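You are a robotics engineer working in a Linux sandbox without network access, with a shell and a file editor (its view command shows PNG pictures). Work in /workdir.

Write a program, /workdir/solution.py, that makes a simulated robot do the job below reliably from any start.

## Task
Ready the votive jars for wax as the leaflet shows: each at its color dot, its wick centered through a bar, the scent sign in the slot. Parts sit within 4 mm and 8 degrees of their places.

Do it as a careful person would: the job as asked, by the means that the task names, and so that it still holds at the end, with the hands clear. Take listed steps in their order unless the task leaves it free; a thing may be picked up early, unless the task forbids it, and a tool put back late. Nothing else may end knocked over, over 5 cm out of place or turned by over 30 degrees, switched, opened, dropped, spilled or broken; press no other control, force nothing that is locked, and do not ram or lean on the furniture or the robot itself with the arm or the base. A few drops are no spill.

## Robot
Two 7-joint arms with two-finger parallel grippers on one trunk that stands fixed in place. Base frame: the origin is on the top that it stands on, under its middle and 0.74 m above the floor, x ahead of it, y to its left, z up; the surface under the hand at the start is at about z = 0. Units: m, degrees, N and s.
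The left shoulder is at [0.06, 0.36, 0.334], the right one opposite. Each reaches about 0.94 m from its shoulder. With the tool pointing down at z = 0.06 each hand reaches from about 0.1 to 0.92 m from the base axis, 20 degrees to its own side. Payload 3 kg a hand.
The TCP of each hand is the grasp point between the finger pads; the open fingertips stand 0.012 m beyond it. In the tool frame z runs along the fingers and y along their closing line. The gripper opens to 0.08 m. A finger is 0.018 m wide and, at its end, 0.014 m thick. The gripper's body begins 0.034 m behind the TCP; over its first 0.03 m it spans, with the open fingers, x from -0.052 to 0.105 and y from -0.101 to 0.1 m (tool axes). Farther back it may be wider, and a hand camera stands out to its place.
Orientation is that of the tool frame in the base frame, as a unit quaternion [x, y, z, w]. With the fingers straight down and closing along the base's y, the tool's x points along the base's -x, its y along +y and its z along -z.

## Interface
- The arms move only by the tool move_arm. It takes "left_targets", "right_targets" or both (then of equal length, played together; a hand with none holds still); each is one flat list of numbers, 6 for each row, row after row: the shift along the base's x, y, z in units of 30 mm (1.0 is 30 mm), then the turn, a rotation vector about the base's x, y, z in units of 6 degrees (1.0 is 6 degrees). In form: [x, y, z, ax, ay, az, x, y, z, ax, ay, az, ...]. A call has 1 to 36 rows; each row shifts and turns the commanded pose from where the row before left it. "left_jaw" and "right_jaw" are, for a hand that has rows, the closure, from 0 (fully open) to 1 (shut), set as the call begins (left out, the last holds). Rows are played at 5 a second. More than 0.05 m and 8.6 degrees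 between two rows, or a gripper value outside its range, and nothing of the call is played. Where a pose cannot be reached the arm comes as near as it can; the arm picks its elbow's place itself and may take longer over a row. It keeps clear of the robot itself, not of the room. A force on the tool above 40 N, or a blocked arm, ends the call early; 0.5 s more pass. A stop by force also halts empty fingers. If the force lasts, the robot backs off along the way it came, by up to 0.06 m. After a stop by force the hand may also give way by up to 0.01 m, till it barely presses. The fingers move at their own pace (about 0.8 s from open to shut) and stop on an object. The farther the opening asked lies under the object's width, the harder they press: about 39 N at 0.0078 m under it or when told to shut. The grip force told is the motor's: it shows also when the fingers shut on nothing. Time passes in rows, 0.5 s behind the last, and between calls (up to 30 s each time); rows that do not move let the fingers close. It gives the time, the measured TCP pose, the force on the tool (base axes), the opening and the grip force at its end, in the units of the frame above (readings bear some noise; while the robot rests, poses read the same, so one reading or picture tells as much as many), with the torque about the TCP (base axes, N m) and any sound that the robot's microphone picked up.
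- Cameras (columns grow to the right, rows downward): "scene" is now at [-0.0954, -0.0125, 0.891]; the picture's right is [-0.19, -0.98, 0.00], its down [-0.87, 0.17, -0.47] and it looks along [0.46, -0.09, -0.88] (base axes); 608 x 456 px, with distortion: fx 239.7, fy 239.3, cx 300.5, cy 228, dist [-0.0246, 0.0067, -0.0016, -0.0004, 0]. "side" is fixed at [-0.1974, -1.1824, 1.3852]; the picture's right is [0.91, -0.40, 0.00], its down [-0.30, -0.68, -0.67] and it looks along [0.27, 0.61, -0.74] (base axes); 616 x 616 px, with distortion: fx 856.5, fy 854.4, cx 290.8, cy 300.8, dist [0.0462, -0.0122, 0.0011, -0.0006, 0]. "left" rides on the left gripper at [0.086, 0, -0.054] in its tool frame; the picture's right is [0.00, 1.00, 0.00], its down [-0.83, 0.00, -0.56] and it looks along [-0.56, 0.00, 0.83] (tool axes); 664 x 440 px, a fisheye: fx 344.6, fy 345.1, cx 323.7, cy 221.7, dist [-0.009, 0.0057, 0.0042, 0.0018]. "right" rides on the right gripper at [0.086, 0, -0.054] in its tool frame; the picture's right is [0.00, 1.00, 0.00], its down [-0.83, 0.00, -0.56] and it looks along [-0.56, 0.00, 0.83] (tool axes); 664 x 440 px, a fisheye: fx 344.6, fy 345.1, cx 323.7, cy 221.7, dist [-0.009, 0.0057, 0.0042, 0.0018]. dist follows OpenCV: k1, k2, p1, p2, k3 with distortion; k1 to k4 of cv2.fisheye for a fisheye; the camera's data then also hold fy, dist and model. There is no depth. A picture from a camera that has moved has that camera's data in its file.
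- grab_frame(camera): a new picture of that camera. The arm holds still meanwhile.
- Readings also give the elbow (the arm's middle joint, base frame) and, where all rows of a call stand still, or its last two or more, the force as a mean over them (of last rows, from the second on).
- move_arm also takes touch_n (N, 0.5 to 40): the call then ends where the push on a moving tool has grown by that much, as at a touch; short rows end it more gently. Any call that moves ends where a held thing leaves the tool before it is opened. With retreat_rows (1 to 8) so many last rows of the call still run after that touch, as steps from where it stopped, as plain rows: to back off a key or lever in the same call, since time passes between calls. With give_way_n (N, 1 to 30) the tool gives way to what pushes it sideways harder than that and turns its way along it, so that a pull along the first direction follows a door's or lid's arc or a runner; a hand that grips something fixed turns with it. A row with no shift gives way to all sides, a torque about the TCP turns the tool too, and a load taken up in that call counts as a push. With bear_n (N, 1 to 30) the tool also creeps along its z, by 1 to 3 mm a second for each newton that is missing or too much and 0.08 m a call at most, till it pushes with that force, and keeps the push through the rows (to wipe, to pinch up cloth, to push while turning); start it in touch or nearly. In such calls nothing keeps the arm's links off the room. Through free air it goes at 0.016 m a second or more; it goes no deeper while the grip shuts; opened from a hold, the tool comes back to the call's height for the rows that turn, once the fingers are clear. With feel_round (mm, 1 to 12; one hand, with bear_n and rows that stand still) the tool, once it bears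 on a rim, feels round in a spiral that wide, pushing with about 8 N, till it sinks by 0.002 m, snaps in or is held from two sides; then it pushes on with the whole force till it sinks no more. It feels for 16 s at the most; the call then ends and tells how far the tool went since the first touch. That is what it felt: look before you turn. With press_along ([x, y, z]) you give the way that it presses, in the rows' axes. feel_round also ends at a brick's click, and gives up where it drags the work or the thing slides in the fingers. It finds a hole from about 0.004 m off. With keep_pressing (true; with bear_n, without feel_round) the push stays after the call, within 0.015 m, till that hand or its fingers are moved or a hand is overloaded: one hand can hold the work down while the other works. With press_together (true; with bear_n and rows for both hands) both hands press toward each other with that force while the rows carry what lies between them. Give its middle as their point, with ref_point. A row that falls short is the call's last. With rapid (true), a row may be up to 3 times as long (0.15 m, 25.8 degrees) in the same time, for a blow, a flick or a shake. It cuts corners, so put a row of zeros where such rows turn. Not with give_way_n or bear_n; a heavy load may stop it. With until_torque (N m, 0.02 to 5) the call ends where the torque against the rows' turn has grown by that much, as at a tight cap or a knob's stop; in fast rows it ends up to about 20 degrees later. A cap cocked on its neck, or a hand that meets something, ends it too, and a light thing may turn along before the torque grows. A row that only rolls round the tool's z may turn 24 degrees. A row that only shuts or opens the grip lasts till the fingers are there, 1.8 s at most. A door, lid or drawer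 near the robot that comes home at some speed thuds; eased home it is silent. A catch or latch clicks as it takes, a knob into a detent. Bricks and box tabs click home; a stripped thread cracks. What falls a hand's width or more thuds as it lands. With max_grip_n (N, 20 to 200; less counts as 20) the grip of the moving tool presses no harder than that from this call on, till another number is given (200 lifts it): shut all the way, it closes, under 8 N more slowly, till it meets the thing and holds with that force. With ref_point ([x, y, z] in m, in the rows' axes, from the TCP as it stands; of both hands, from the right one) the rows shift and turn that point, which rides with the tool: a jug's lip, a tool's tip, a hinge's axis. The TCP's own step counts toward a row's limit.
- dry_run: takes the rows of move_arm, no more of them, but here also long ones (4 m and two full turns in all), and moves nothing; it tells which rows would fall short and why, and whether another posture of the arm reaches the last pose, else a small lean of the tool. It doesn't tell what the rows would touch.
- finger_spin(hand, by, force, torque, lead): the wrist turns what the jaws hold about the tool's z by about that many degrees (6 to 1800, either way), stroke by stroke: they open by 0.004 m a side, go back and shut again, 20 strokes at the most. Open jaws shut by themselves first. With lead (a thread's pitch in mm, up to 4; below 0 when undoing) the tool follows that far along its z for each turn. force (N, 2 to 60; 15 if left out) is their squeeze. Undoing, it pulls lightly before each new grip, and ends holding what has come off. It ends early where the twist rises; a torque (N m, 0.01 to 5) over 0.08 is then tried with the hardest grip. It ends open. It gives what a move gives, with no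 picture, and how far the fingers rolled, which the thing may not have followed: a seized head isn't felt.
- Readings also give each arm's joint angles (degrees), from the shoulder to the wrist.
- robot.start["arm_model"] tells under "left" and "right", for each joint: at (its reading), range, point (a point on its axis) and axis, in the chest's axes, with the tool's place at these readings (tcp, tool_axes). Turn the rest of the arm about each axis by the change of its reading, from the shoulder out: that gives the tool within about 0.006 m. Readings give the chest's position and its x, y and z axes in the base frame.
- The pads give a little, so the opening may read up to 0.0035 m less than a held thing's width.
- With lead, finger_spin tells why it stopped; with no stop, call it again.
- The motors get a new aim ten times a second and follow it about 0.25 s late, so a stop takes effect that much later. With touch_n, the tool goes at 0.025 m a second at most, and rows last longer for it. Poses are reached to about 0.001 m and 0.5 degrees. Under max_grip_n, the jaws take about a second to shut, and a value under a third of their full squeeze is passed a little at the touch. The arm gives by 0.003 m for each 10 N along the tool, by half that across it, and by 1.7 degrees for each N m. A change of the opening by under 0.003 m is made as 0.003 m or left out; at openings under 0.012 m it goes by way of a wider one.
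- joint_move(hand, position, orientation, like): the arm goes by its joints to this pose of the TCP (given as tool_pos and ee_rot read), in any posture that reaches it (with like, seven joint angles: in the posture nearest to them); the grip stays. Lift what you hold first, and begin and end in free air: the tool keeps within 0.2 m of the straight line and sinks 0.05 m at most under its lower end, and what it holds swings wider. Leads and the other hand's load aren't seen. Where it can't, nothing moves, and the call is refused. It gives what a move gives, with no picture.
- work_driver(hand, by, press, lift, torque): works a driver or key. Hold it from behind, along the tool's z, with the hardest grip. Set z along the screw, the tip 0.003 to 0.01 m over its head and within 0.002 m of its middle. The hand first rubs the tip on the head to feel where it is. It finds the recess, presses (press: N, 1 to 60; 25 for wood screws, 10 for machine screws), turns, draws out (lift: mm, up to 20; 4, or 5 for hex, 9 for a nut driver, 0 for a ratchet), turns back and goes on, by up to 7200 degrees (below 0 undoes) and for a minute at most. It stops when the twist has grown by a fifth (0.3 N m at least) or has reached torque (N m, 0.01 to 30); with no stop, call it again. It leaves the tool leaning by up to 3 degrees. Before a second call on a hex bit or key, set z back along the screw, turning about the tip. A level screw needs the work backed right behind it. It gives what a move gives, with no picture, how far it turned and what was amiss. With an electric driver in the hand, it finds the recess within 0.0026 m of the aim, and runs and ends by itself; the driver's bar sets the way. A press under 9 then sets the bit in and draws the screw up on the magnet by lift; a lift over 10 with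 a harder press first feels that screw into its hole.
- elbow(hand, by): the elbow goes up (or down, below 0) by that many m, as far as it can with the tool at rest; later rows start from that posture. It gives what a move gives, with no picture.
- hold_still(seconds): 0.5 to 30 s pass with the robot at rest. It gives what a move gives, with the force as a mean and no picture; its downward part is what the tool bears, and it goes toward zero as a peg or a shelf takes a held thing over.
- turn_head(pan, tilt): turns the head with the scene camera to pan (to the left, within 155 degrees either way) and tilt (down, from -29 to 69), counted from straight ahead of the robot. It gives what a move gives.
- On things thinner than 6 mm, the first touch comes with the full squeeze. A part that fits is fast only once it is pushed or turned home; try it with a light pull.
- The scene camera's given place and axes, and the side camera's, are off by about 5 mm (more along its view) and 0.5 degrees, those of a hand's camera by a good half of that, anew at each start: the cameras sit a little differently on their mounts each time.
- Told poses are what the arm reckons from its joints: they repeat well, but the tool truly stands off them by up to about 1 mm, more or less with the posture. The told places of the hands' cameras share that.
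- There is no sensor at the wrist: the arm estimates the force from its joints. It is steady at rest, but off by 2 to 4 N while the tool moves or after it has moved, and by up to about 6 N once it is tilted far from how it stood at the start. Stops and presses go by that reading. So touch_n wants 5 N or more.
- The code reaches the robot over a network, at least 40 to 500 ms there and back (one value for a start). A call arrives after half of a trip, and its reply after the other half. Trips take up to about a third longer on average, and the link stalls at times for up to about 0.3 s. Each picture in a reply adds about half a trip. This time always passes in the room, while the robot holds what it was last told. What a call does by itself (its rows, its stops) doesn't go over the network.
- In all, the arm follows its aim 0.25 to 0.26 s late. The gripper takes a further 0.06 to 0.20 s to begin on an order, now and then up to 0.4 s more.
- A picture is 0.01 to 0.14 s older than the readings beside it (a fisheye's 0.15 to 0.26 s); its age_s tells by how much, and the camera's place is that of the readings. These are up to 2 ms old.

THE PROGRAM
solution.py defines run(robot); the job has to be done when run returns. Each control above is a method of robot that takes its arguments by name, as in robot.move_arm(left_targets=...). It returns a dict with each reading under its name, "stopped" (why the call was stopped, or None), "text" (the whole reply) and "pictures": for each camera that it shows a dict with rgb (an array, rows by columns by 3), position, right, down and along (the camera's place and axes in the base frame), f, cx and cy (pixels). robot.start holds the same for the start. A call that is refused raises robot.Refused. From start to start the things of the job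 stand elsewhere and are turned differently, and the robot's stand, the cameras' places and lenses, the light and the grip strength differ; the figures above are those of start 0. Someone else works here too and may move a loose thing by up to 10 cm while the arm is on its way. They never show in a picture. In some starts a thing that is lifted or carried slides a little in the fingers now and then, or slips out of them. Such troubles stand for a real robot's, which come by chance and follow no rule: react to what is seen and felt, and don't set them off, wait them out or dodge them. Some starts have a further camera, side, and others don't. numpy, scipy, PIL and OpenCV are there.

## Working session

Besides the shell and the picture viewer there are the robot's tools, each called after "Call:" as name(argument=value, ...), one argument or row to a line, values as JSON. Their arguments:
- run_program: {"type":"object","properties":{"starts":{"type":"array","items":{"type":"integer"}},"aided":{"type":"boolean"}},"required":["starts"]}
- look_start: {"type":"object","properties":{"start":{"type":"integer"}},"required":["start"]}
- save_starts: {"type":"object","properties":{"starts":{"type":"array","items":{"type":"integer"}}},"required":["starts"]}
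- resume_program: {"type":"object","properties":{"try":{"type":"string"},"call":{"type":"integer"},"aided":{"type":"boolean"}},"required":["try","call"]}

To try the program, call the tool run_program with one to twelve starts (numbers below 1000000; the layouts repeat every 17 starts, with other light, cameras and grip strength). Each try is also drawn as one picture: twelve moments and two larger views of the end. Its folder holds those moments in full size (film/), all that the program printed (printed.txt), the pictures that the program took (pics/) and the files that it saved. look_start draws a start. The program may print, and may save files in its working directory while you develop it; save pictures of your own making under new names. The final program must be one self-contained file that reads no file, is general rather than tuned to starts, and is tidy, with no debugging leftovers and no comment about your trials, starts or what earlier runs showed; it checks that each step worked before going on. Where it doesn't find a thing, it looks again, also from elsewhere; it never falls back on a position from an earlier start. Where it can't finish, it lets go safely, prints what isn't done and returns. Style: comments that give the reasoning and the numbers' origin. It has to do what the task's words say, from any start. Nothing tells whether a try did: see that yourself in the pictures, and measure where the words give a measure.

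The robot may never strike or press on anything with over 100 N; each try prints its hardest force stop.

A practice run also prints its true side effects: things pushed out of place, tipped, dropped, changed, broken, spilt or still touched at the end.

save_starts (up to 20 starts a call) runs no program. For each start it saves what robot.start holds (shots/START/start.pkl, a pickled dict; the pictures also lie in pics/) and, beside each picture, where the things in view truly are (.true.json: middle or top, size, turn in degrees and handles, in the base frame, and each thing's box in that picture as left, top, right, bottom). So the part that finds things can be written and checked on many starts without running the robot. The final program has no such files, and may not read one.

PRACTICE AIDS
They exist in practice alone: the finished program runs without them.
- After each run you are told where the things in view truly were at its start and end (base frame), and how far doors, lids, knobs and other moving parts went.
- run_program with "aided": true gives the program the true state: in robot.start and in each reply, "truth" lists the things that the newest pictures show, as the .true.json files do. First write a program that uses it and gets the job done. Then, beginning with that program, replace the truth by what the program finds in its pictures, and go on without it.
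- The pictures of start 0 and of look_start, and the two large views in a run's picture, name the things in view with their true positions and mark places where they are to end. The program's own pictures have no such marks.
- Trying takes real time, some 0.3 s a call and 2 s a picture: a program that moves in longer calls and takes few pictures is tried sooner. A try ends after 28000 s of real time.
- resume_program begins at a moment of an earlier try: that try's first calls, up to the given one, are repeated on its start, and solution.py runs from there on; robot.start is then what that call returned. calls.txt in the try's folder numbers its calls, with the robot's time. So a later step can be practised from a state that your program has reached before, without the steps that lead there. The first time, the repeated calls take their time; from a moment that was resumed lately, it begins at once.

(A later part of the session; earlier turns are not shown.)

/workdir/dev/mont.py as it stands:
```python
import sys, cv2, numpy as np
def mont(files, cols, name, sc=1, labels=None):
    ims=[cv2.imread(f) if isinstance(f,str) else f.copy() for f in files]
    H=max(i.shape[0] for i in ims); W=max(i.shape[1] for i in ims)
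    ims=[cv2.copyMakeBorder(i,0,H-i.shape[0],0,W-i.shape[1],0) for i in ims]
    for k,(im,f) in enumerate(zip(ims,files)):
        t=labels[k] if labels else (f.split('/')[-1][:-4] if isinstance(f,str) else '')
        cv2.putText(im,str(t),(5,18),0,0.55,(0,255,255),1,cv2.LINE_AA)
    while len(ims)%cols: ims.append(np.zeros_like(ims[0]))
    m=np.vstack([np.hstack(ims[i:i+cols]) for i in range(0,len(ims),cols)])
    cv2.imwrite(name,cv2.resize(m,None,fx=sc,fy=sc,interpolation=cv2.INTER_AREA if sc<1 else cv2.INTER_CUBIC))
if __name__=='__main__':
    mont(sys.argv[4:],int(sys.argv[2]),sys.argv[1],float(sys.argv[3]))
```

```bash
cd /workdir; cat > dev/logm2.py <<'E'
import sys,pickle
from mont import mont
ims=[];lab=[]
for a in sys.argv[3:]:
    run,ids=a.split(':'); L=pickle.load(open(f'/workdir/runs/{run}/log.pkl','rb'))
    for i in map(int,ids.split(',')): ims.append(L[i][2]['rgb'][:,:,::-1].copy()); lab.append(f'{run[4:]} {i} {L[i][1]}')
mont(ims,int(sys.argv[1]),'/workdir/v/m.png',float(sys.argv[2]),lab)
E
python3 dev/logm2.py 3 0.75 013_start2:77,79,81,91 013_start3:65 013_start10:65; grep -B7 -A3 "can't be brought" runs/013_start[24]/notes.txt | cut -d: -f2- | cut -c1-190 | sed 's/runs.013_//'
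```

```text
start2/notes.txt-[255 p53 387s cpu60] plan bar 1.01 right [ 0.3902 -0.407 0.0202 -8.4368 30.0486 0.0884] -> [ 0.3487 -0.1205 0.068 ]
start2/notes.txt-[260 p54 393s cpu60] refit bar err[-0.2 -0.3 1.4] y-0.4 t0/0 s1.00c1.00n58 
start2/notes.txt-[260 p54 393s cpu60] refit bar err[-0.6 -0.3 1.2] y-0.1 t0/0 s0.96c0.96n69 
start2/notes.txt-[260 p54 393s cpu60] refit bar err[-0.5 -0.6 1. ] y-0.2 t0/0 s1.00c0.97n67 
start2/notes.txt-[263 p55 397s cpu60] refit bar err[-0.1 -0.5 1.8] y-0.4 t0/0 s1.00c0.99n52 
start2/notes.txt-[264 p55 401s cpu60] held [ 0.2 0. -0.7 -0. -0. -0. ] 0.0175
start2/notes.txt-[267 p56 403s cpu61] load bar err[-0.1 0.1 1.9] y-0.4 t0/0 s0.97c0.98n38 s0.97c0.98n38 [ 0. -0.2 0.1 -0. -0. 0. ] 0.0175
[267 p56 403s cpu61] TROUBLE the bar can't be brought to its place as it is held
start2/notes.txt-[271 p57 407s cpu61] load bar err[-1.2 -0.5 2.1] y0.1 t0/0 s0.97c0.98n38 s0.97c0.98n38 [ 0. 0. -0. 0. -0. -0.] 0.0175
start2/notes.txt-[272 p57 408s cpu61] down [-0.1 0.2 5.4] None [-1.6, -0.6, 2.8]
start2/notes.txt-[273 p57 409s cpu61] down [ 0.3 -0. 4. ] None [-1.5, 0.2, 2.2]
--
start4/notes.txt-[321 p68 490s cpu65] refit bar err[0.1 0.8 1.4] y0.3 t0/0 s0.94c1.00n54 
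start4/notes.txt-[321 p68 490s cpu66] plan bar 1.04 right [ 0.3378 -0.3451 0.0208 11.7787 29.9957 0.2205] -> [0.3496 0.0808 0.068 ]
start4/notes.txt-[326 p69 496s cpu66] refit bar err[0.5 1.2 1.6] y0.0 t0/0 s1.00c1.00n58 
start4/notes.txt-[326 p69 496s cpu66] refit bar err[0.1 0.5 1.4] y-0.2 t0/0 s1.00c0.90n52 
start4/notes.txt-[329 p70 500s cpu66] refit bar err[0.3 1.3 2. ] y0.0 t0/0 s1.00c0.99n52 
start4/notes.txt-[330 p70 504s cpu66] held [ 1.2 0. -0.5 -0. 0. 0. ] 0.0175
start4/notes.txt-[333 p71 507s cpu66] load bar err[0.1 0.7 1.8] y0.4 t0/0 s1.00c1.00n38 s1.00c1.00n38 [-0.3 0.8 -0.1 0. -0.1 -0.1] 0.0175
[333 p71 507s cpu67] TROUBLE the bar can't be brought to its place as it is held
start4/notes.txt-[333 p71 507s cpu67] END ['bar on the amber jar', 'bar on the blue jar', 'sign in the slot']
```

View /workdir/v/m.png

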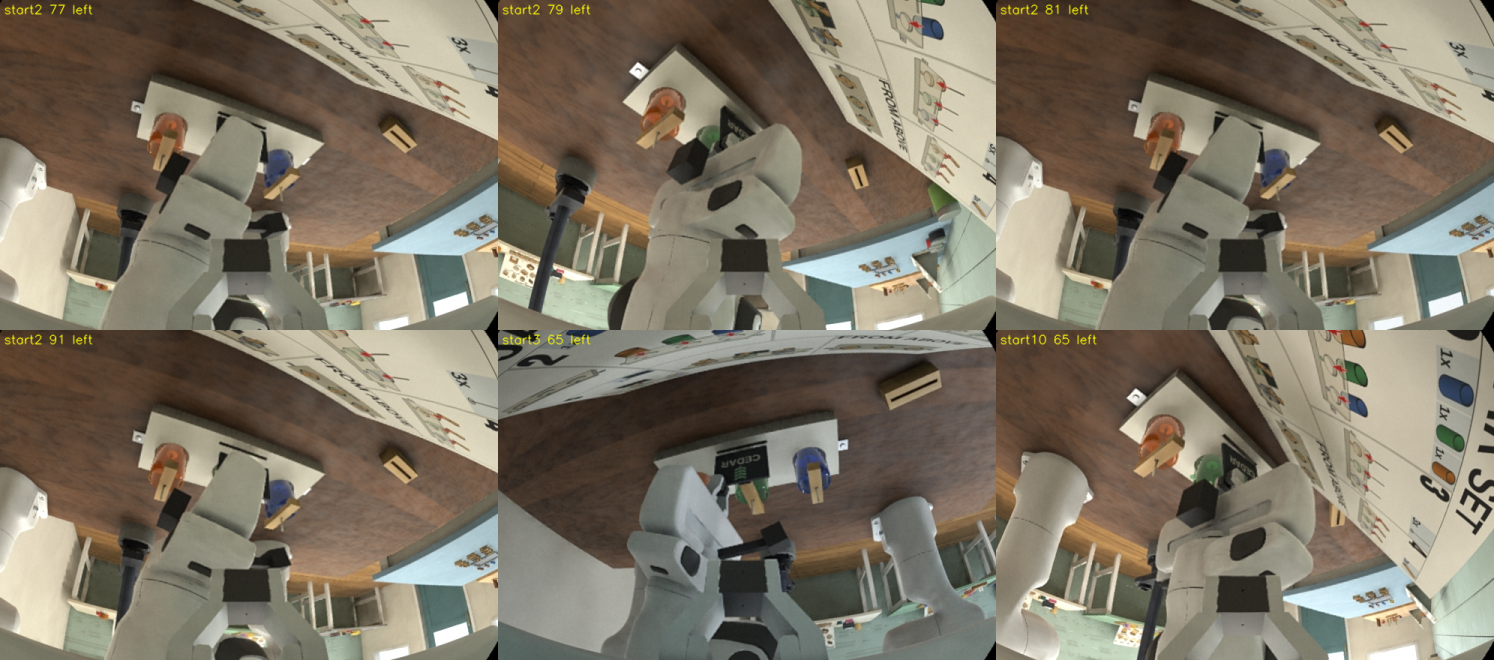

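```bash
cd /workdir; sed -n '/\[22[0-9] p4[67].*plan wick [3-9]/,/\[294/p' runs/013_start0/notes.txt | grep -v "refit bar\|refit sign\|jar" | cut -c1-170; python3 dev/logm2.py 4 0.6 013_start0:48,49,50,51,56,57,58,61
```

```text
[224 p47 348s cpu82] plan wick 5.61 right [ 0.2089 -0.4046 0.0169 -17.7688 45.3396 -0.146 ] -> [ 0.1483 -0.4762 0.01 ]
[231 p48 360s cpu82] refit wick err[0.3 0.1 1.1] t95/96 s0.89c0.68n62 
[234 p49 364s cpu82] refit wick err[0.9 0.1 1.2] t95/96 s0.89c0.67n54 
[235 p49 367s cpu82] held [1. 0. 0. 0. 0. 0.] 0.0018
[238 p50 370s cpu83] load wick err[1.2 0.6 1.5] t95/96 s0.93c0.56n42 s0.95c0.55n42 [-0.4 0. -0.2 0.1 -0.4 -0.2] 0.0018
[238 p50 370s cpu83] TROUBLE the wick can't be brought to its place as it is held
[238 p50 370s cpu84] plan wick 3.42 right [ 0.2259 -0.4103 0.024 -18.5783 44.9551 0.0782] -> [ 0.3498 -0.0204 0.018 ]
[243 p51 374s cpu84] TRUE slide tabbed [-37.6 13.2 -42.1] tilt 96 at [ 0.207 -0.404 0.006]
[243 p51 374s cpu84] refit wick err[ 2.2 -0.2 11.5] t95/96 s0.55c0.48n62 s0.69c0.72n62 
[259 p54 397s cpu84] refit wick err[ 38.6 -12.5 43.5] t94/96 s0.24c0.13n179 s0.34c0.19n180 UNSURE
[259 p54 397s cpu86] plan wick 5.29 right [ 0.2354 -0.4133 0.0158 -18.2584 35.3552 -0.0111] -> [ 0.3498 -0.0204 0.018 ]
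[266 p55 409s cpu86] refit wick err[-0.2 0.4 1.1] t95/96 s0.92c0.67n62 
[269 p56 413s cpu86] refit wick err[0. 0.6 0.9] t95/96 s0.88c0.67n60 
[270 p56 416s cpu86] held [-0.3 -0. 0.4 -0. 0.1 0. ] 0.002
[273 p57 418s cpu86] load wick err[0.4 0.1 1.7] t95/96 s0.86c0.55n44 s0.89c0.56n44 [-0.5 -0. -0.2 -0.1 -0.4 0.2] 0.002
[277 p58 427s cpu86] load wick err[ 5.1 -2.3 2.3] t0/1 s0.61c-0.01n44 s0.77c-0.04n44 SLID [ 1. 0.3 -4.2 0.1 0.4 -0.1] 0.002
[281 p59 429s cpu87] load wick err[ 4.9 -2.7 2.2] t0/1 s0.64c-0.08n44 s0.63c-0.07n46 [-0.1 0.2 -0. 0. 0. -0.1] 0.002
[281 p59 429s cpu87] tray s1.00c1.00n8 [-1.2 -0. 0.5]
[282 p59 431s cpu87] down [-0. 1.2 61.7] None [-1.8, -1.0, 2.4]
[283 p59 432s cpu87] down [-0.3 -0.9 58.8] None [-1.7, -1.0, 3.7]
[284 p59 438s cpu87] down [ 0.2 -0.2 4.8] stopped in row 30 (right hand): the force on the t [-2.5, -1.1, 3.7]
[289 p60 444s cpu87] refit wick err[ 1.6 -0.3 2.6] t13/28 s0.22c-0.05n18 s0.56c0.43n18 
[289 p60 444s cpu88] plan wick 0.21 right [ 0.3649 -0.0372 0.0997 32.0709 7.5338 -10.4237] -> [ 0.3498 -0.0204 0.018 ]
[294 p61 453s cpu88] refit wick err[ 1.9 -0. 4.9] t20/28 s0.31c0.34n35 s0.65c0.45n63 
```

View /workdir/v/m.png

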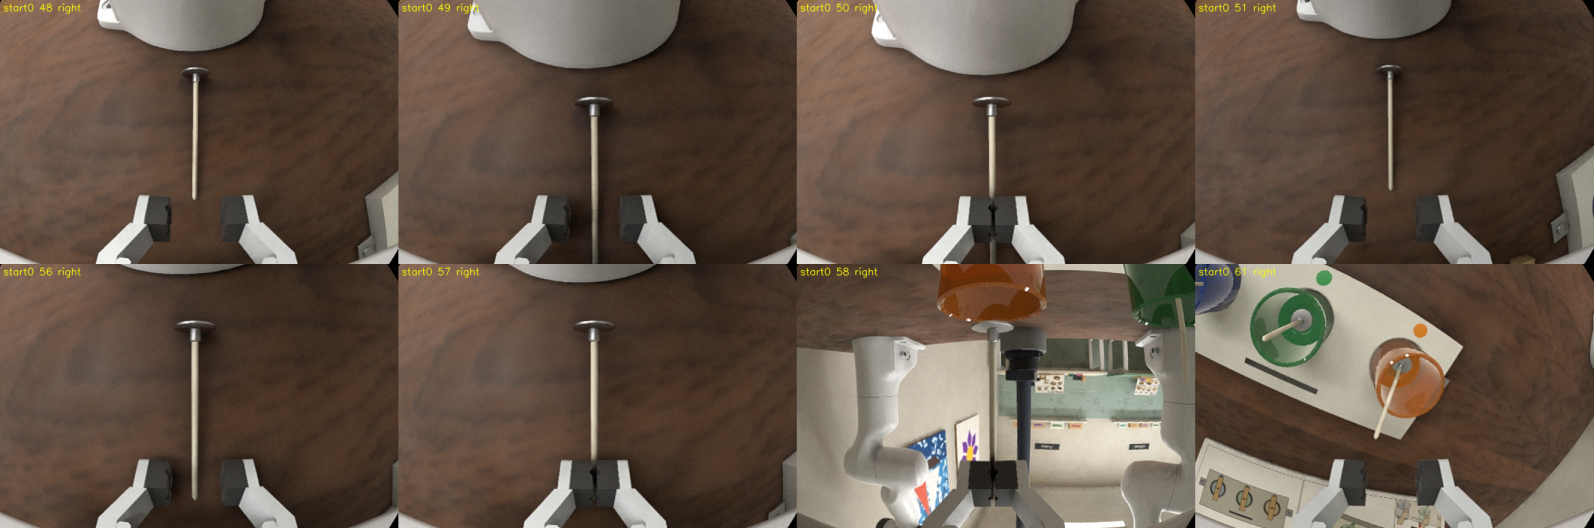

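```bash
cd /workdir; wc -l src/*.py dev/*.py; cat dev/build.sh; cat src/00*.py 2>/dev/null; cat src/10_geometry.py src/20_robot_shape.py src/30_shapes.py
```

```text
   183 src/10_geometry.py
   150 src/20_robot_shape.py
   226 src/30_shapes.py
   417 src/40_vision.py
   258 src/50_arm.py
   312 src/60_bench.py
   243 src/70_handling.py
   147 src/80_job.py
    22 dev/c1.py
    34 dev/e1.py
    29 dev/e2.py
    65 dev/e3.py
    47 dev/e4.py
    45 dev/e5.py
    10 dev/e6.py
    19 dev/e7.py
    18 dev/h1.py
     5 dev/logm.py
     7 dev/logm2.py
    13 dev/mont.py
    33 dev/off.py
    27 dev/p1.py
    15 dev/p2.py
    13 dev/p3.py
    34 dev/s1.py
    32 dev/s2.py
    25 dev/s3.py
    18 dev/s4.py
    20 dev/s5.py
    12 dev/s6.py
    30 dev/spy.py
    10 dev/sum.py
     7 dev/t1.py
    41 dev/t2.py
    47 dev/t3.py
    18 dev/t4.py
    14 dev/t5.py
    24 dev/t6.py
    12 dev/t7.py
    13 dev/t8.py
    52 dev/vis0.py
    11 dev/w1.py
    16 dev/w2.py
    43 dev/xlib.py
  2817 total
#!/bin/bash
cd /workdir; cat src/*.py dev/spy.py dev/e7.py > solution.py; python3 -c "import solution"
import collections
import contextlib
import functools
import itertools
import math

import cv2
import numpy as np
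from scipy.sparse.csgraph import dijkstra
from scipy.spatial.transform import Rotation


# ----------------------------------------------------------------------------
# Poses and solids. A pose is a 4 x 4 matrix; lengths are in m, angles in degrees.
# ----------------------------------------------------------------------------

def pose_of(position=(0, 0, 0), axes=np.eye(3)):
    pose = np.eye(4)
    pose[:3, :3], pose[:3, 3] = axes, position
    return pose


def shift(x=0.0, y=0.0, z=0.0):
    return pose_of((x, y, z))


def turn(axis, degrees):
    return pose_of(axes=Rotation.from_euler(axis, degrees, degrees=True).as_matrix())


def nudge(step):
    """The pose for a shift (first three numbers) and a rotation vector in radians."""
    return pose_of(step[:3], cv2.Rodrigues(np.array(step[3:6], float))[0])


def inverse(pose):
    return np.linalg.inv(pose)


def apply(pose, points):
    """Points through one pose, or through each of a stack of poses."""
    points = np.asarray(points, float)
    if pose.ndim == 2:
        return points @ pose[:3, :3].T + pose[:3, 3]
    return points @ pose[:, :3, :3].transpose(0, 2, 1) + pose[:, None, :3, 3]


def norm(vectors):
    return np.sqrt(np.einsum("...i,...i", vectors, vectors))


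def unit(vectors):
    return vectors / (norm(vectors)[..., None] + 1e-12)


def wrap(degrees, period=360):
    return (degrees + period / 2) % period - period / 2


def heading(vector):
    return math.degrees(math.atan2(vector[1], vector[0]))


def angle_between(a, b):
    return math.degrees(math.acos(np.clip(unit(a) @ unit(b), -1, 1)))


def apart(a, b):
    """Distance and angle between two poses."""
    cosine = (np.trace(a[:3, :3].T @ b[:3, :3]) - 1) / 2
    return norm(a[:3, 3] - b[:3, 3]), math.degrees(math.acos(np.clip(cosine, -1, 1)))


def ring(count):
    """Unit vectors round the z axis."""
    angles = np.arange(count) * 2 * np.pi / count
    return np.stack([np.cos(angles), np.sin(angles), 0 * angles], 1)


class Solid:
    """A box, or with is_round a cylinder along z, grown all round by pad."""

    def __init__(self, pose, half, is_round=False, pad=0.0, samples=None):
        self.pose, self.half = pose, np.array(half, float)
        self.is_round, self.pad = is_round, pad
        self.radius = norm(self.half[1:] if is_round else self.half) + pad
        self.samples = self._edge_samples() if samples is None else samples

    def _edge_samples(self):
        # Convex bodies first meet with an edge or a corner, so edge points stand
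        # for the whole. Walls and table need none: the hand's own edges meet them.
        if self.half.max() > 0.5:
            return np.zeros((0, 3))
        ticks = [np.linspace(-h, h, 1 + math.ceil(2 * h / 0.008)) for h in self.half]
        if self.is_round:
            rim = ring(max(1, round(2 * np.pi * self.half[0] / 0.008))) * self.half
            return np.vstack([rim + (0, 0, z) for z in (-self.half[2], self.half[2])]
                             + [[(0, 0, z) for z in ticks[2]]])
        grid = np.stack(np.meshgrid(*ticks), -1).reshape(-1, 3)
        return grid[(np.abs(grid) >= self.half - 1e-9).sum(1) >= 2]

    def at(self, pose, pad=0.0):
        return Solid(pose @ self.pose, self.half, self.is_round, self.pad + pad, self.samples)

    def local_distance(self, points):
        x, y, z = np.moveaxis(points, -1, 0)
        if self.is_round:
            overs = [np.sqrt(x * x + y * y) - self.half[0], np.abs(z) - self.half[2]]
        else:
            overs = [np.abs(along) - half for along, half in zip((x, y, z), self.half)]
        outside = np.sqrt(sum(np.maximum(over, 0) ** 2 for over in overs))
        return outside + np.minimum(functools.reduce(np.maximum, overs), 0) - self.pad

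    def distance(self, points):
        """Signed distance of points from the surface."""
        return self.local_distance((points - self.pose[:3, 3]) @ self.pose[:3, :3])

    def blocks(self, eye, points):
        """Whether the solid lies on the line from the eye to each point."""
        start = (eye - self.pose[:3, 3]) @ self.pose[:3, :3]
        rays = (points - eye) @ self.pose[:3, :3] + 1e-12
        half = np.maximum(self.half + self.pad, 0)
        crossings = np.stack([(-half - start) / rays, (half - start) / rays])
        enter, leave = crossings.min(0).max(1), crossings.max(0).min(1)
        if self.is_round:
            square = (rays[:, :2] ** 2).sum(1)
            nearest = -rays[:, :2] @ start[:2] / square
            chord = nearest ** 2 - (start[:2] @ start[:2] - half[0] ** 2) / square
            root = np.sqrt(np.maximum(chord, 0))
            enter, leave = np.maximum(enter, nearest - root), np.minimum(leave, nearest + root)
        return np.maximum(enter, 0) < np.minimum(leave, 1)


def box(xs, ys, zs, pad=0.0):
    low, high = np.sort([xs, ys, zs], axis=1).T
    return Solid(shift(*(low + high) / 2), (high - low) / 2, pad=pad)


def cylinder(radius, zs, pad=0.0):
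    return Solid(shift(z=sum(zs) / 2), (radius, radius, abs(zs[1] - zs[0]) / 2), True, pad)


def capsule(start, end, radius):
    start, end = np.array(start, float), np.array(end, float)
    along = unit(end - start)
    across = unit(np.cross(along, np.eye(3)[np.argmin(np.abs(along))]))
    axes = np.stack([across, np.cross(along, across), along], 1)
    return Solid(pose_of((start + end) / 2, axes), (0, 0, norm(end - start) / 2), True, radius)


def placed(solids, pose, pad=0.0):
    return [solid.at(pose, pad) for solid in solids]


def hidden_from(eye, points, solids):
    result = np.zeros(len(points), bool)
    centres = np.reshape([solid.pose[:3, 3] for solid in solids], (-1, 3)) - eye
    aside = norm(centres) ** 2 - (unit(points - eye) @ centres.T).max(0, initial=0) ** 2
    for solid, square in zip(solids, aside):
        if square < (solid.radius + abs(solid.pad)) ** 2:
            result |= solid.blocks(eye, points)
    return result


def clearance(poses, carried, obstacles, enough):
    """For each pose, the gap (told up to enough) between carried solids and obstacles."""
    gaps = np.full(len(poses), enough)
    extent = max(norm(solid.pose[:3, 3]) + solid.radius for solid in carried) + enough
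    obstacles = [each for each in obstacles if (each.distance(poses[:, :3, 3]) < extent).any()]
    for solid in carried:
        frames = poses @ solid.pose
        for obstacle in obstacles:
            near = np.flatnonzero(obstacle.distance(frames[:, :3, 3]) - solid.radius < gaps)
            near = near[gaps[near] > -0.01]
            if not len(near):
                continue
            relative = inverse(obstacle.pose) @ frames[near]
            gap = obstacle.local_distance(apply(relative, solid.samples)).min(1) - solid.pad
            if len(obstacle.samples):
                theirs = (obstacle.samples - relative[:, None, :3, 3]) @ relative[:, :3, :3]
                gap = np.minimum(gap, solid.local_distance(theirs).min(1) - obstacle.pad)
            gaps[near] = np.minimum(gaps[near], gap)
    return gaps


# ----------------------------------------------------------------------------
# The robot's shape and reach
# ----------------------------------------------------------------------------

HANDS = ("left", "right")
FULL_OPENING = 0.08
FINGERTIP = 0.012                       # beyond the TCP
TOOL_DOWN = np.diag([-1.0, 1.0, -1.0])  # fingers down, closing along the base's y
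# The hand camera's nominal mount: it looks 34 degrees off the fingers' direction.
CAMERA_MOUNT = shift(0.086, 0, -0.054) @ turn("y", -34.2) @ turn("z", 90)

# Outlines within the given envelope of the gripper, as one hand's camera shows the other.
HAND_BODY = [
    box((-0.020, 0.020), (-0.094, 0.094), (-0.042, -0.034)),
    box((-0.025, 0.025), (-0.102, 0.102), (-0.062, -0.040)),
    box((-0.032, 0.032), (-0.102, 0.102), (-0.105, -0.060)),
    box((-0.053, -0.020), (-0.018, 0.018), (-0.090, -0.039)),   # block on its back
    box((0.070, 0.110), (-0.015, 0.015), (-0.088, -0.043)),     # camera
    box((0.030, 0.080), (-0.010, 0.010), (-0.100, -0.062)),     # camera bracket
    capsule((0, 0, -0.135), (0, 0, -0.240), 0.052),             # last link
]
FINGER = [box((-0.009, 0.009), (0, 0.014), (-0.006, FINGERTIP)),
          box((-0.010, 0.010), (0.002, 0.020), (-0.016, -0.006)),
          box((-0.0105, 0.0105), (0.006, 0.027), (-0.034, -0.016))]
# The head's post: its foot, the plate on that, and the pole that leans back.
HEAD_POST = [cylinder(0.05, (0, 0.09)), box((-0.10, 0.08), (-0.028, 0.028), (0.085, 0.115)),
             capsule((-0.01, 0, 0.1), (-0.165, 0, 0.85), 0.028)]


def fingers(opening):
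    return [solid.at(turn("z", side) @ shift(y=opening / 2))
            for solid in FINGER for side in (0, 180)]


def share_in_view(points, opening):
    """The share of these points (tool frame) that the hand's camera sees past the fingers."""
    local = apply(inverse(CAMERA_MOUNT), points)
    # The picture reaches 36 degrees above and below the camera's axis.
    inside = np.abs(local[:, 1]) < 0.72 * local[:, 2]
    screens = placed(fingers(opening), np.eye(4), 0.002)
    return np.mean(inside & ~hidden_from(CAMERA_MOUNT[:3, 3], points, screens))


def tool_poses(states):
    """Poses from rows of (x, y, z, yaw, pitch, roll).

    All angles zero is fingers down with the camera toward the robot. Pitch turns
    about the closing line; above zero it lifts the camera over the fingertips.
    """
    states = np.atleast_2d(states)
    poses = np.tile(np.eye(4), (len(states), 1, 1))
    angles = states[:, 3:] * (1, 1, -1)
    poses[:, :3, :3] = Rotation.from_euler("ZYX", angles, degrees=True).as_matrix() @ TOOL_DOWN
    poses[:, :3, 3] = states[:, :3]
    return poses


def states_of(poses):
    poses = poses.reshape(-1, 4, 4)
    angles = Rotation.from_matrix(poses[:, :3, :3] @ TOOL_DOWN).as_euler("ZYX", degrees=True)
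    return np.hstack([poses[:, :3, 3], angles * (1, 1, -1)])


class ArmModel:
    """Where an arm's links are: as its joints read, or for a planned pose of the tool."""

    # From the joints' places in arm_model: shoulder to elbow, elbow to wrist, and
    # the last joint's offset from the wrist, beside and along the tool.
    UPPER, FORE, BESIDE, ALONG = 0.3266, 0.3928, 0.088, 0.207
    # The elbow's range leaves 0.213 to 0.719 m between shoulder and wrist.
    SPAN = (0.232, 0.695)

    def __init__(self, model, chest):
        self.model, self.chest = model, np.array(chest)
        self.shoulder = self.chest + model["point"][1]
        # The last joint's range, as a turn of the tool against the arm's plane.
        sense = -np.array(model["axis"][6]) @ np.array(model["tool_axes"][2])
        low, high = np.sort(np.sign(sense) * np.array(model["range"][6]))
        self.twist_range = max(low + 12, -170), min(high - 12, 170)
        foot = shift(*self.shoulder[:2])
        self.pedestal = placed([cylinder(0.074, (0, 0.06)), cylinder(0.062, (0.06, 0.30)),
                                box((-0.155, 0.01), (-0.095, 0.095), (0, 0.10))], foot)
        # The shoulder turns with the arm; its x points the way that the arm reaches.
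        self.shoulder_solids = [capsule((0, -0.065, 0), (0, 0.065, 0), 0.066),
                                capsule((0, -0.035, -0.07), (0, 0.035, -0.07), 0.062)]

    def links(self, angles):
        """Solids round the links from shoulder to wrist at these joint readings."""
        pose, points, axes = shift(*self.chest), [], []
        for angle, at, point, axis in zip(angles, self.model["at"], self.model["point"],
                                          self.model["axis"]):
            points.append(apply(pose, point))
            axes.append(pose[:3, :3] @ axis)
            spin = nudge(np.r_[0, 0, 0, np.radians(angle - at) * np.array(axis)])
            pose = pose @ shift(*point) @ spin @ shift(*-np.array(point))
        solids = [capsule(points[i] - 0.065 * axes[i], points[i] + 0.065 * axes[i], 0.064)
                  for i in (1, 3, 5)]
        return solids + [capsule(points[1], points[2], 0.068), capsule(points[2], points[3], 0.068),
                         capsule(points[3], points[5], 0.075),
                         capsule(points[1] - (0, 0, 0.07), points[1], 0.09)]

    def posture(self, poses):
        """The elbow-up posture that the arm prefers, for each of a stack of tool poses."""
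        along = poses[:, :3, 2]
        joint = poses[:, :3, 3] - self.ALONG * along - self.shoulder
        fore = unit(joint * (1, 1, 0)) + (0, 0, -0.6)
        for _ in range(12):
            # The wrist's offset lies in the plane of the forearm and the tool.
            beside = unit(fore - along * (fore * along).sum(1, keepdims=True))
            wrist = joint - self.BESIDE * beside
            span = norm(wrist)
            outward = unit(wrist * (1, 1, 0))
            cosine = (self.UPPER ** 2 + span ** 2 - self.FORE ** 2) / (2 * self.UPPER * span)
            rise = np.arcsin(wrist[:, 2] / span) + np.arccos(np.clip(cosine, -1, 1))
            elbow = self.UPPER * (outward * np.cos(rise)[:, None]
                                  + np.outer(np.sin(rise), (0, 0, 1)))
            # The forearm's own axis passes 12 degrees above the line from the elbow.
            slope = np.arctan2((wrist - elbow)[:, 2], ((wrist - elbow) * outward).sum(1)) - 0.212
            fore = outward * np.cos(slope)[:, None] + np.outer(np.sin(slope), (0, 0, 1))
        sideways = np.cross((0, 0, 1), outward)
        hinge = np.cross(beside, along)
        bend = np.degrees(np.arccos(np.clip((fore * along).sum(1), -1, 1)))
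        roll = np.degrees(np.arccos(np.clip((hinge * sideways).sum(1), -1, 1)))
        twist = np.degrees(np.arctan2((beside * poses[:, :3, 1]).sum(1) * -1,
                                      (beside * poses[:, :3, 0]).sum(1) * -1))
        # Ease: 0 at a limit, 1 well inside all of them. A straight wrist is singular.
        ease = np.minimum.reduce([
            (span - self.SPAN[0]) / 0.05, (self.SPAN[1] - span) / 0.05, (bend - 18) / 15,
            (135 - bend) / 20, (115 - roll) / 35, (norm(wrist[:, :2]) - 0.12) / 0.06,
            (twist - self.twist_range[0]) / 25, (self.twist_range[1] - twist) / 25])
        balls = [(wrist + side * hinge, 0.056) for side in (-0.06, 0, 0.06)]
        balls += [(wrist + (elbow - wrist) * share, 0.07) for share in (0.25, 0.5, 0.75)]
        balls += [(elbow + side * sideways, 0.066) for side in (-0.065, 0.065)]
        return dict(ease=np.minimum(ease, 1), twist=twist, outward=outward, sideways=sideways,
                    centres=np.stack([c for c, _ in balls], 1) + self.shoulder,
                    radii=np.array([r for _, r in balls]))

    def room(self, poses, obstacles, enough):
        """The ease of each pose, and the arm's gap from obstacles and its own pedestal."""
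        posture = self.posture(poses)
        gaps = np.full(len(poses), enough)
        for obstacle in obstacles + self.pedestal:
            gaps = np.minimum(gaps, (obstacle.distance(posture["centres"])
                                     - posture["radii"]).min(1))
        frames = np.tile(shift(*self.shoulder), (len(poses), 1, 1))
        frames[:, :3, 0], frames[:, :3, 1] = posture["outward"], posture["sideways"]
        own = clearance(inverse(frames) @ poses, HAND_BODY, self.shoulder_solids, enough)
        return posture["ease"], np.minimum(gaps, own)


# ----------------------------------------------------------------------------
# The things' shapes, measured from close pictures. Each has its origin under its middle.
# ----------------------------------------------------------------------------

COLOURS = ("amber", "green", "blue")
TRAY_TOP, RECESS_FLOOR, RECESS_SPACING = 0.022, 0.010, 0.100
DOT_X, SLOT_X, SLOT_FLOOR = -0.0413, 0.0583, 0.008     # from the recesses, away from the robot
JAR_RADIUS, JAR_HEIGHT, JAR_FLOOR = 0.027, 0.062, 0.008
WICK_HEIGHT, WICK_RADIUS, TAB_RADIUS = 0.090, 0.0016, 0.010
BAR_LENGTH, BAR_WIDTH, BAR_HEIGHT, BAR_NOTCH = 0.084, 0.018, 0.014, 0.004
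SIGN_LENGTH, SIGN_THICKNESS, SIGN_HEIGHT, SIGN_IN_BLOCK = 0.080, 0.0045, 0.060, 0.008
UP = np.array([0.0, 0.0, 1.0])

# An outline is a stack of edge points, each with these six rows. An edge shows where just
# one of its two faces looks at the camera. The thing's colour is expected at INSET inside it.
POINT, TANGENT, FACE, OTHER_FACE, OUTWARD, INSET = range(6)


def rectangle(xs, ys):
    return np.array([(xs[i], ys[j], 0) for i, j in ((0, 0), (1, 0), (1, 1), (0, 1))], float)


def border(corners, spacing):
    """Points along a counterclockwise polygon, with its direction and outward normal."""
    for start, end in zip(corners, np.roll(corners, -1, 0)):
        count, along = math.ceil(norm(end - start) / spacing), unit(end - start)
        for share in (np.arange(count) + 0.5) / count:
            yield start + share * (end - start), along, np.cross(along, UP)


def prism(corners, zs, spacing, inset):
    edges = [(point + z * UP, along, side, cap, side + cap, inset * UP)
             for point, along, side in border(corners, spacing)
             for z, cap in zip(zs, (-UP, UP))]
    sides = np.cross(unit(np.roll(corners, -1, 0) - corners), UP)
    count = int((zs[1] - zs[0]) / spacing)
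    edges += [(corner + (zs[0] + (zs[1] - zs[0]) * (i + 0.5) / count) * UP, UP, before, after,
               before + after, inset * UP)
              for corner, before, after in zip(corners, np.roll(sides, 1, 0), sides)
              for i in range(count)]
    return np.array(edges)


def mark(corners, z, spacing, inset):
    """The border of a hole or a print in a face that looks up."""
    return np.array([(point + z * UP, along, UP, 0 * UP, -side, inset * UP)
                     for point, along, side in border(corners, spacing)])


def moved(outline, pose):
    result = outline.copy()
    result[:, :INSET] = outline[:, :INSET] @ pose[:3, :3].T
    result[:, POINT] += pose[:3, 3]
    return result


# A way of lying on the table: the pose, the turn after which it looks the same (0: any),
# how many regrips it is from the usual way, and a point that then shows the thing's colour.
Rest = collections.namedtuple("Rest", "pose period steps spot", defaults=[0, None])
# A way of holding: the tool's pose in the thing's frame, the width held, and a cost.
Grip = collections.namedtuple("Grip", "pose width cost")
PAD = np.array([(x, 0, z) for x in np.linspace(-0.008, 0.008, 17)
                for z in np.linspace(-0.005, 0.011, 17)])


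class Shape:
    """What room a kind of thing takes, what it looks like, and how it lies and is held.

    It is sought at patches of spot_colour that are at most spot_size across. Turned about
    its z by any multiple of symmetry (degrees), it is the same thing.
    """

    def __init__(self, name, colour, solids, outline, rests=(), spot_size=0.0, symmetry=360,
                 spot_colour=None):
        self.name, self.colour, self.solids = name, colour, solids
        self.outline = np.concatenate(outline)
        self.middle = solids[0].pose[:3, 3]
        self.rests = [rest._replace(spot=apply(rest.pose, rest.spot or self.middle))
                      for rest in rests]
        self.spot_size, self.spot_colour = spot_size, spot_colour or colour
        self.is_round = symmetry < 90
        self.spins = np.array([turn("z", angle) for angle in range(0, 360, symmetry)])
        self.grips = []

    def add_grips(self, frame, width, cost, backs, step=15):
        """Grips that close along the frame's y, coming from all round it.

        The TCP stays back from the frame's origin by one of backs. A grip costs the more, the
        less the pads cover, the more it leans from the upright, and the less the camera sees.
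        """
        grips = []
        for angle, back in itertools.product(range(step - 180, 181, step), backs):
            pose = frame @ turn("y", angle) @ pose_of(axes=TOOL_DOWN) @ shift(z=-back)
            pad = apply(pose, PAD)
            cover = np.mean(np.min([solid.distance(pad) for solid in self.solids], 0) < 0)
            if cover and clearance(pose[None], HAND_BODY, self.solids, 0.01)[0] > 0.004:
                shown = share_in_view(apply(inverse(pose), self.outline[::4, POINT]), width)
                grips.append((pose, cover, cost + (min(abs(angle), 90) / 60) ** 2
                              + 3 * max(0, 0.5 - shown)))
        most = max(cover for _, cover, _ in grips)
        self.grips += [Grip(pose, width, price + 0.6 * (1 - cover / most))
                       for pose, cover, price in grips if cover > 0.22 * most]

    def nearest(self, pose, reference):
        """Of the poses that are the same thing, the one turned least from the reference."""
        relative = pose[:3, :3].T @ reference[:3, :3]
        angle = heading((relative[0, 0] + relative[1, 1], relative[1, 0] - relative[0, 1]))
        step = 360 / len(self.spins)
        return pose @ turn("z", angle if self.is_round else step * round(angle / step))

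    def error(self, pose, goal):
        """Distance of the middle and angle between two poses of it."""
        return (norm(apply(pose, self.middle) - apply(goal, self.middle)),
                apart(pose, self.nearest(goal, pose))[1])

    def rest_of(self, pose):
        return min(self.rests, key=lambda rest: rest.steps * 1e-3 + (
            abs(pose[2, 2] - rest.pose[2, 2]) if self.is_round else
            norm(np.abs(pose[2, :2]) - np.abs(rest.pose[2, :2])) + abs(pose[2, 2] - rest.pose[2, 2])))


def jar_shape(colour):
    # The glass looks grey toward its outline, so its colour is sought well inside.
    # Its rim is a lighter ring, whose two borders are edges without a change of colour.
    outline = [prism(ring(36) * JAR_RADIUS, (0, JAR_HEIGHT), 0.008, 0.008),
               mark(ring(36) * JAR_RADIUS, JAR_HEIGHT, 1, 0),
               mark(ring(36) * 0.024, JAR_HEIGHT, 1, 0)]
    rests = [Rest(np.eye(4), 0), Rest(shift(z=JAR_RADIUS) @ turn("y", 90), 360, 1),
             Rest(shift(z=JAR_HEIGHT) @ turn("y", 180), 0, 2)]
    jar = Shape(f"{colour} jar", colour, [cylinder(JAR_RADIUS, (0, JAR_HEIGHT))], outline,
                rests, 0.075, 15)
    jar.add_grips(shift(z=JAR_HEIGHT - 0.012), 2 * JAR_RADIUS, 0, [0])
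    jar.add_grips(shift(z=0.012), 2 * JAR_RADIUS, 0.5, [0])
    return jar


def wick_shape():
    outline = [prism(ring(10) * WICK_RADIUS, (0.004, WICK_HEIGHT), 0.005, WICK_RADIUS),
               prism(ring(20) * TAB_RADIUS, (0, 0.001), 1, 0.003)]
    # Lying, it rests on its tab's rim and its tip.
    lean = math.degrees(math.asin((TAB_RADIUS - WICK_RADIUS) / WICK_HEIGHT))
    rests = [Rest(np.eye(4), 0, 0, (0, 0, 0)),
             Rest(shift(z=TAB_RADIUS) @ turn("y", 90 + lean), 360, 1)]
    solids = [cylinder(WICK_RADIUS, (0, WICK_HEIGHT)), cylinder(TAB_RADIUS, (0, 0.001))]
    wick = Shape("wick", "pale", solids, outline, rests, 0.03, 15)
    wick.add_grips(shift(z=WICK_HEIGHT - 0.009), 2 * WICK_RADIUS, 0, [0])
    # A lying wick is 3 to 8 mm off the table, so only the fingers' very ends get round it.
    for z, cost in ((0.048, 1), (0.024, 1.5), (0.068, 1.5)):
        wick.add_grips(shift(z=z), 2 * WICK_RADIUS, cost, np.arange(0.009, 0.016, 0.0015), step=10)
    return wick


def bar_shape():
    half, foot, notch = BAR_LENGTH / 2, 0.030, 0.0275
    profile = np.array([(-half, 0), (-foot, 0), (-notch, BAR_NOTCH), (notch, BAR_NOTCH),
                        (foot, 0), (half, 0), (half, BAR_HEIGHT), (-half, BAR_HEIGHT)])
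    body = prism(np.pad(profile, ((0, 0), (0, 1))), (-BAR_WIDTH / 2, BAR_WIDTH / 2), 0.0045, 0.004)
    # The hole is 5 mm wide on top, and sunk to 12 mm underneath.
    outline = [moved(body, turn("x", 90)), mark(ring(12) * 0.0025, BAR_HEIGHT, 1, 0.002),
               moved(mark(ring(16) * 0.006, -BAR_NOTCH, 1, 0.002), turn("x", 180))]
    rests = [Rest(np.eye(4), 180), Rest(shift(z=half) @ turn("y", 90), 360, 1),
             Rest(shift(z=BAR_WIDTH / 2) @ turn("x", 90), 360, 2),
             Rest(shift(z=BAR_HEIGHT) @ turn("x", 180), 180, 2)]
    ys = (-BAR_WIDTH / 2, BAR_WIDTH / 2)
    solids = [box((-half, half), ys, (BAR_NOTCH, BAR_HEIGHT))]
    solids += [box((side * foot, side * half), ys, (0, BAR_NOTCH)) for side in (-1, 1)]
    bar = Shape("bar", "tan", solids, outline, rests, 0.045, 180)
    for x in (0, -0.014, 0.014, -0.026, 0.026, -0.036, 0.036):
        bar.add_grips(shift(x, 0, 0.009), BAR_WIDTH, 15 * abs(x), [0.004, 0.0095, 0.0125])
    for x, side in itertools.product((-0.034, 0.034), (-90, 90)):
        bar.add_grips(shift(x, 0, BAR_HEIGHT / 2) @ turn("x", side), BAR_HEIGHT, 1, [0.003, 0.008])
    return bar


def plain_box(name, colour, size, spacing, inset, rest, spot_size, symmetry=180):
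    xs, ys, zs = (-size[0] / 2, size[0] / 2), (-size[1] / 2, size[1] / 2), (0, size[2])
    return Shape(name, colour, [box(xs, ys, zs)], [prism(rectangle(xs, ys), zs, spacing, inset)],
                 [rest], spot_size, symmetry)


def sign_shape():
    """Its print is on the face toward -y."""
    flat = Rest(shift(z=SIGN_THICKNESS / 2) @ turn("x", -90), 180, 2)
    sign = plain_box("sign", "dark", (SIGN_LENGTH, SIGN_THICKNESS, SIGN_HEIGHT), 0.004, 0.002,
                     flat, 0.08, 360)
    for x, side in itertools.product((0, -0.022, 0.022, -0.031, 0.031), (0, 180)):
        sign.add_grips(shift(x, 0, SIGN_HEIGHT) @ turn("z", side), SIGN_THICKNESS, 10 * abs(x),
                       [-0.003, 0.001, 0.004])
    return sign


def tray_shape():
    xs, ys = (-0.0522, 0.0747), (-0.150, 0.150)
    body = prism(rectangle(xs, ys), (0, TRAY_TOP), 0.008, 0.004)
    # The foot's edge lies in the tray's own shadow; only the top's edges are sharp.
    outline = [body[body[:, OTHER_FACE, 2] > 0.5],
               mark(rectangle((SLOT_X - 0.00315, SLOT_X + 0.00315), (-0.041, 0.041)),
                    TRAY_TOP, 0.005, 0.003)]
    outline += [mark(ring(16) * 0.007 + (DOT_X, i * RECESS_SPACING, 0), TRAY_TOP, 1, 0.002)
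                for i in (-1, 0, 1)]
    lugs = box((-0.011, 0.011), (-0.169, 0.169), (0, 0.005))
    return Shape("tray", "cream", [box(xs, ys, (0, TRAY_TOP)), lugs], outline,
                 [Rest(np.eye(4), 360, 0, (DOT_X, 0, TRAY_TOP))], 0.02, spot_colour="dot")


def leaflet_shape():
    """A board that leans back at 60 degrees from its origin, on a foot and a prop."""
    lean, xs, ys = turn("y", -60.2), (0, 0.305), (-0.21, 0.21)
    board = prism(rectangle(xs, ys), (-0.004, 0), 0.015, 0.004)
    solids = [box(xs, ys, (-0.05, 0)).at(lean), box((0.002, 0.195), ys, (0, 0.006)),
              box((0.1, 0.195), ys, (0, 0.17))]
    return Shape("leaflet", "cream", solids, [moved(board[board[:, OTHER_FACE, 2] > 0.5], lean)])


JARS = {colour: jar_shape(colour) for colour in COLOURS}
JAR_WALL = [box((0.024, JAR_RADIUS), (-0.008, 0.008), (0, JAR_HEIGHT)).at(turn("z", angle))
            for angle in range(0, 360, 30)]
WICK, BAR, SIGN = wick_shape(), bar_shape(), sign_shape()
TRAY, LEAFLET = tray_shape(), leaflet_shape()
BLOCK = plain_box("sign block", "tan", (0.094, 0.032, 0.026), 0.005, 0.004,
                  Rest(np.eye(4), 180), 0.06)
WAX_BOX = plain_box("wax box", "tan", (0.16, 0.10, 0.14), 0.012, 0.006, Rest(np.eye(4), 180), 0.2)
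TIN = Shape("oil tin", "olive", [cylinder(0.035, (0, 0.11))],
            [prism(ring(24) * 0.035, (0, 0.11), 0.01, 0.016)], [Rest(np.eye(4), 0)], 0.1)
```

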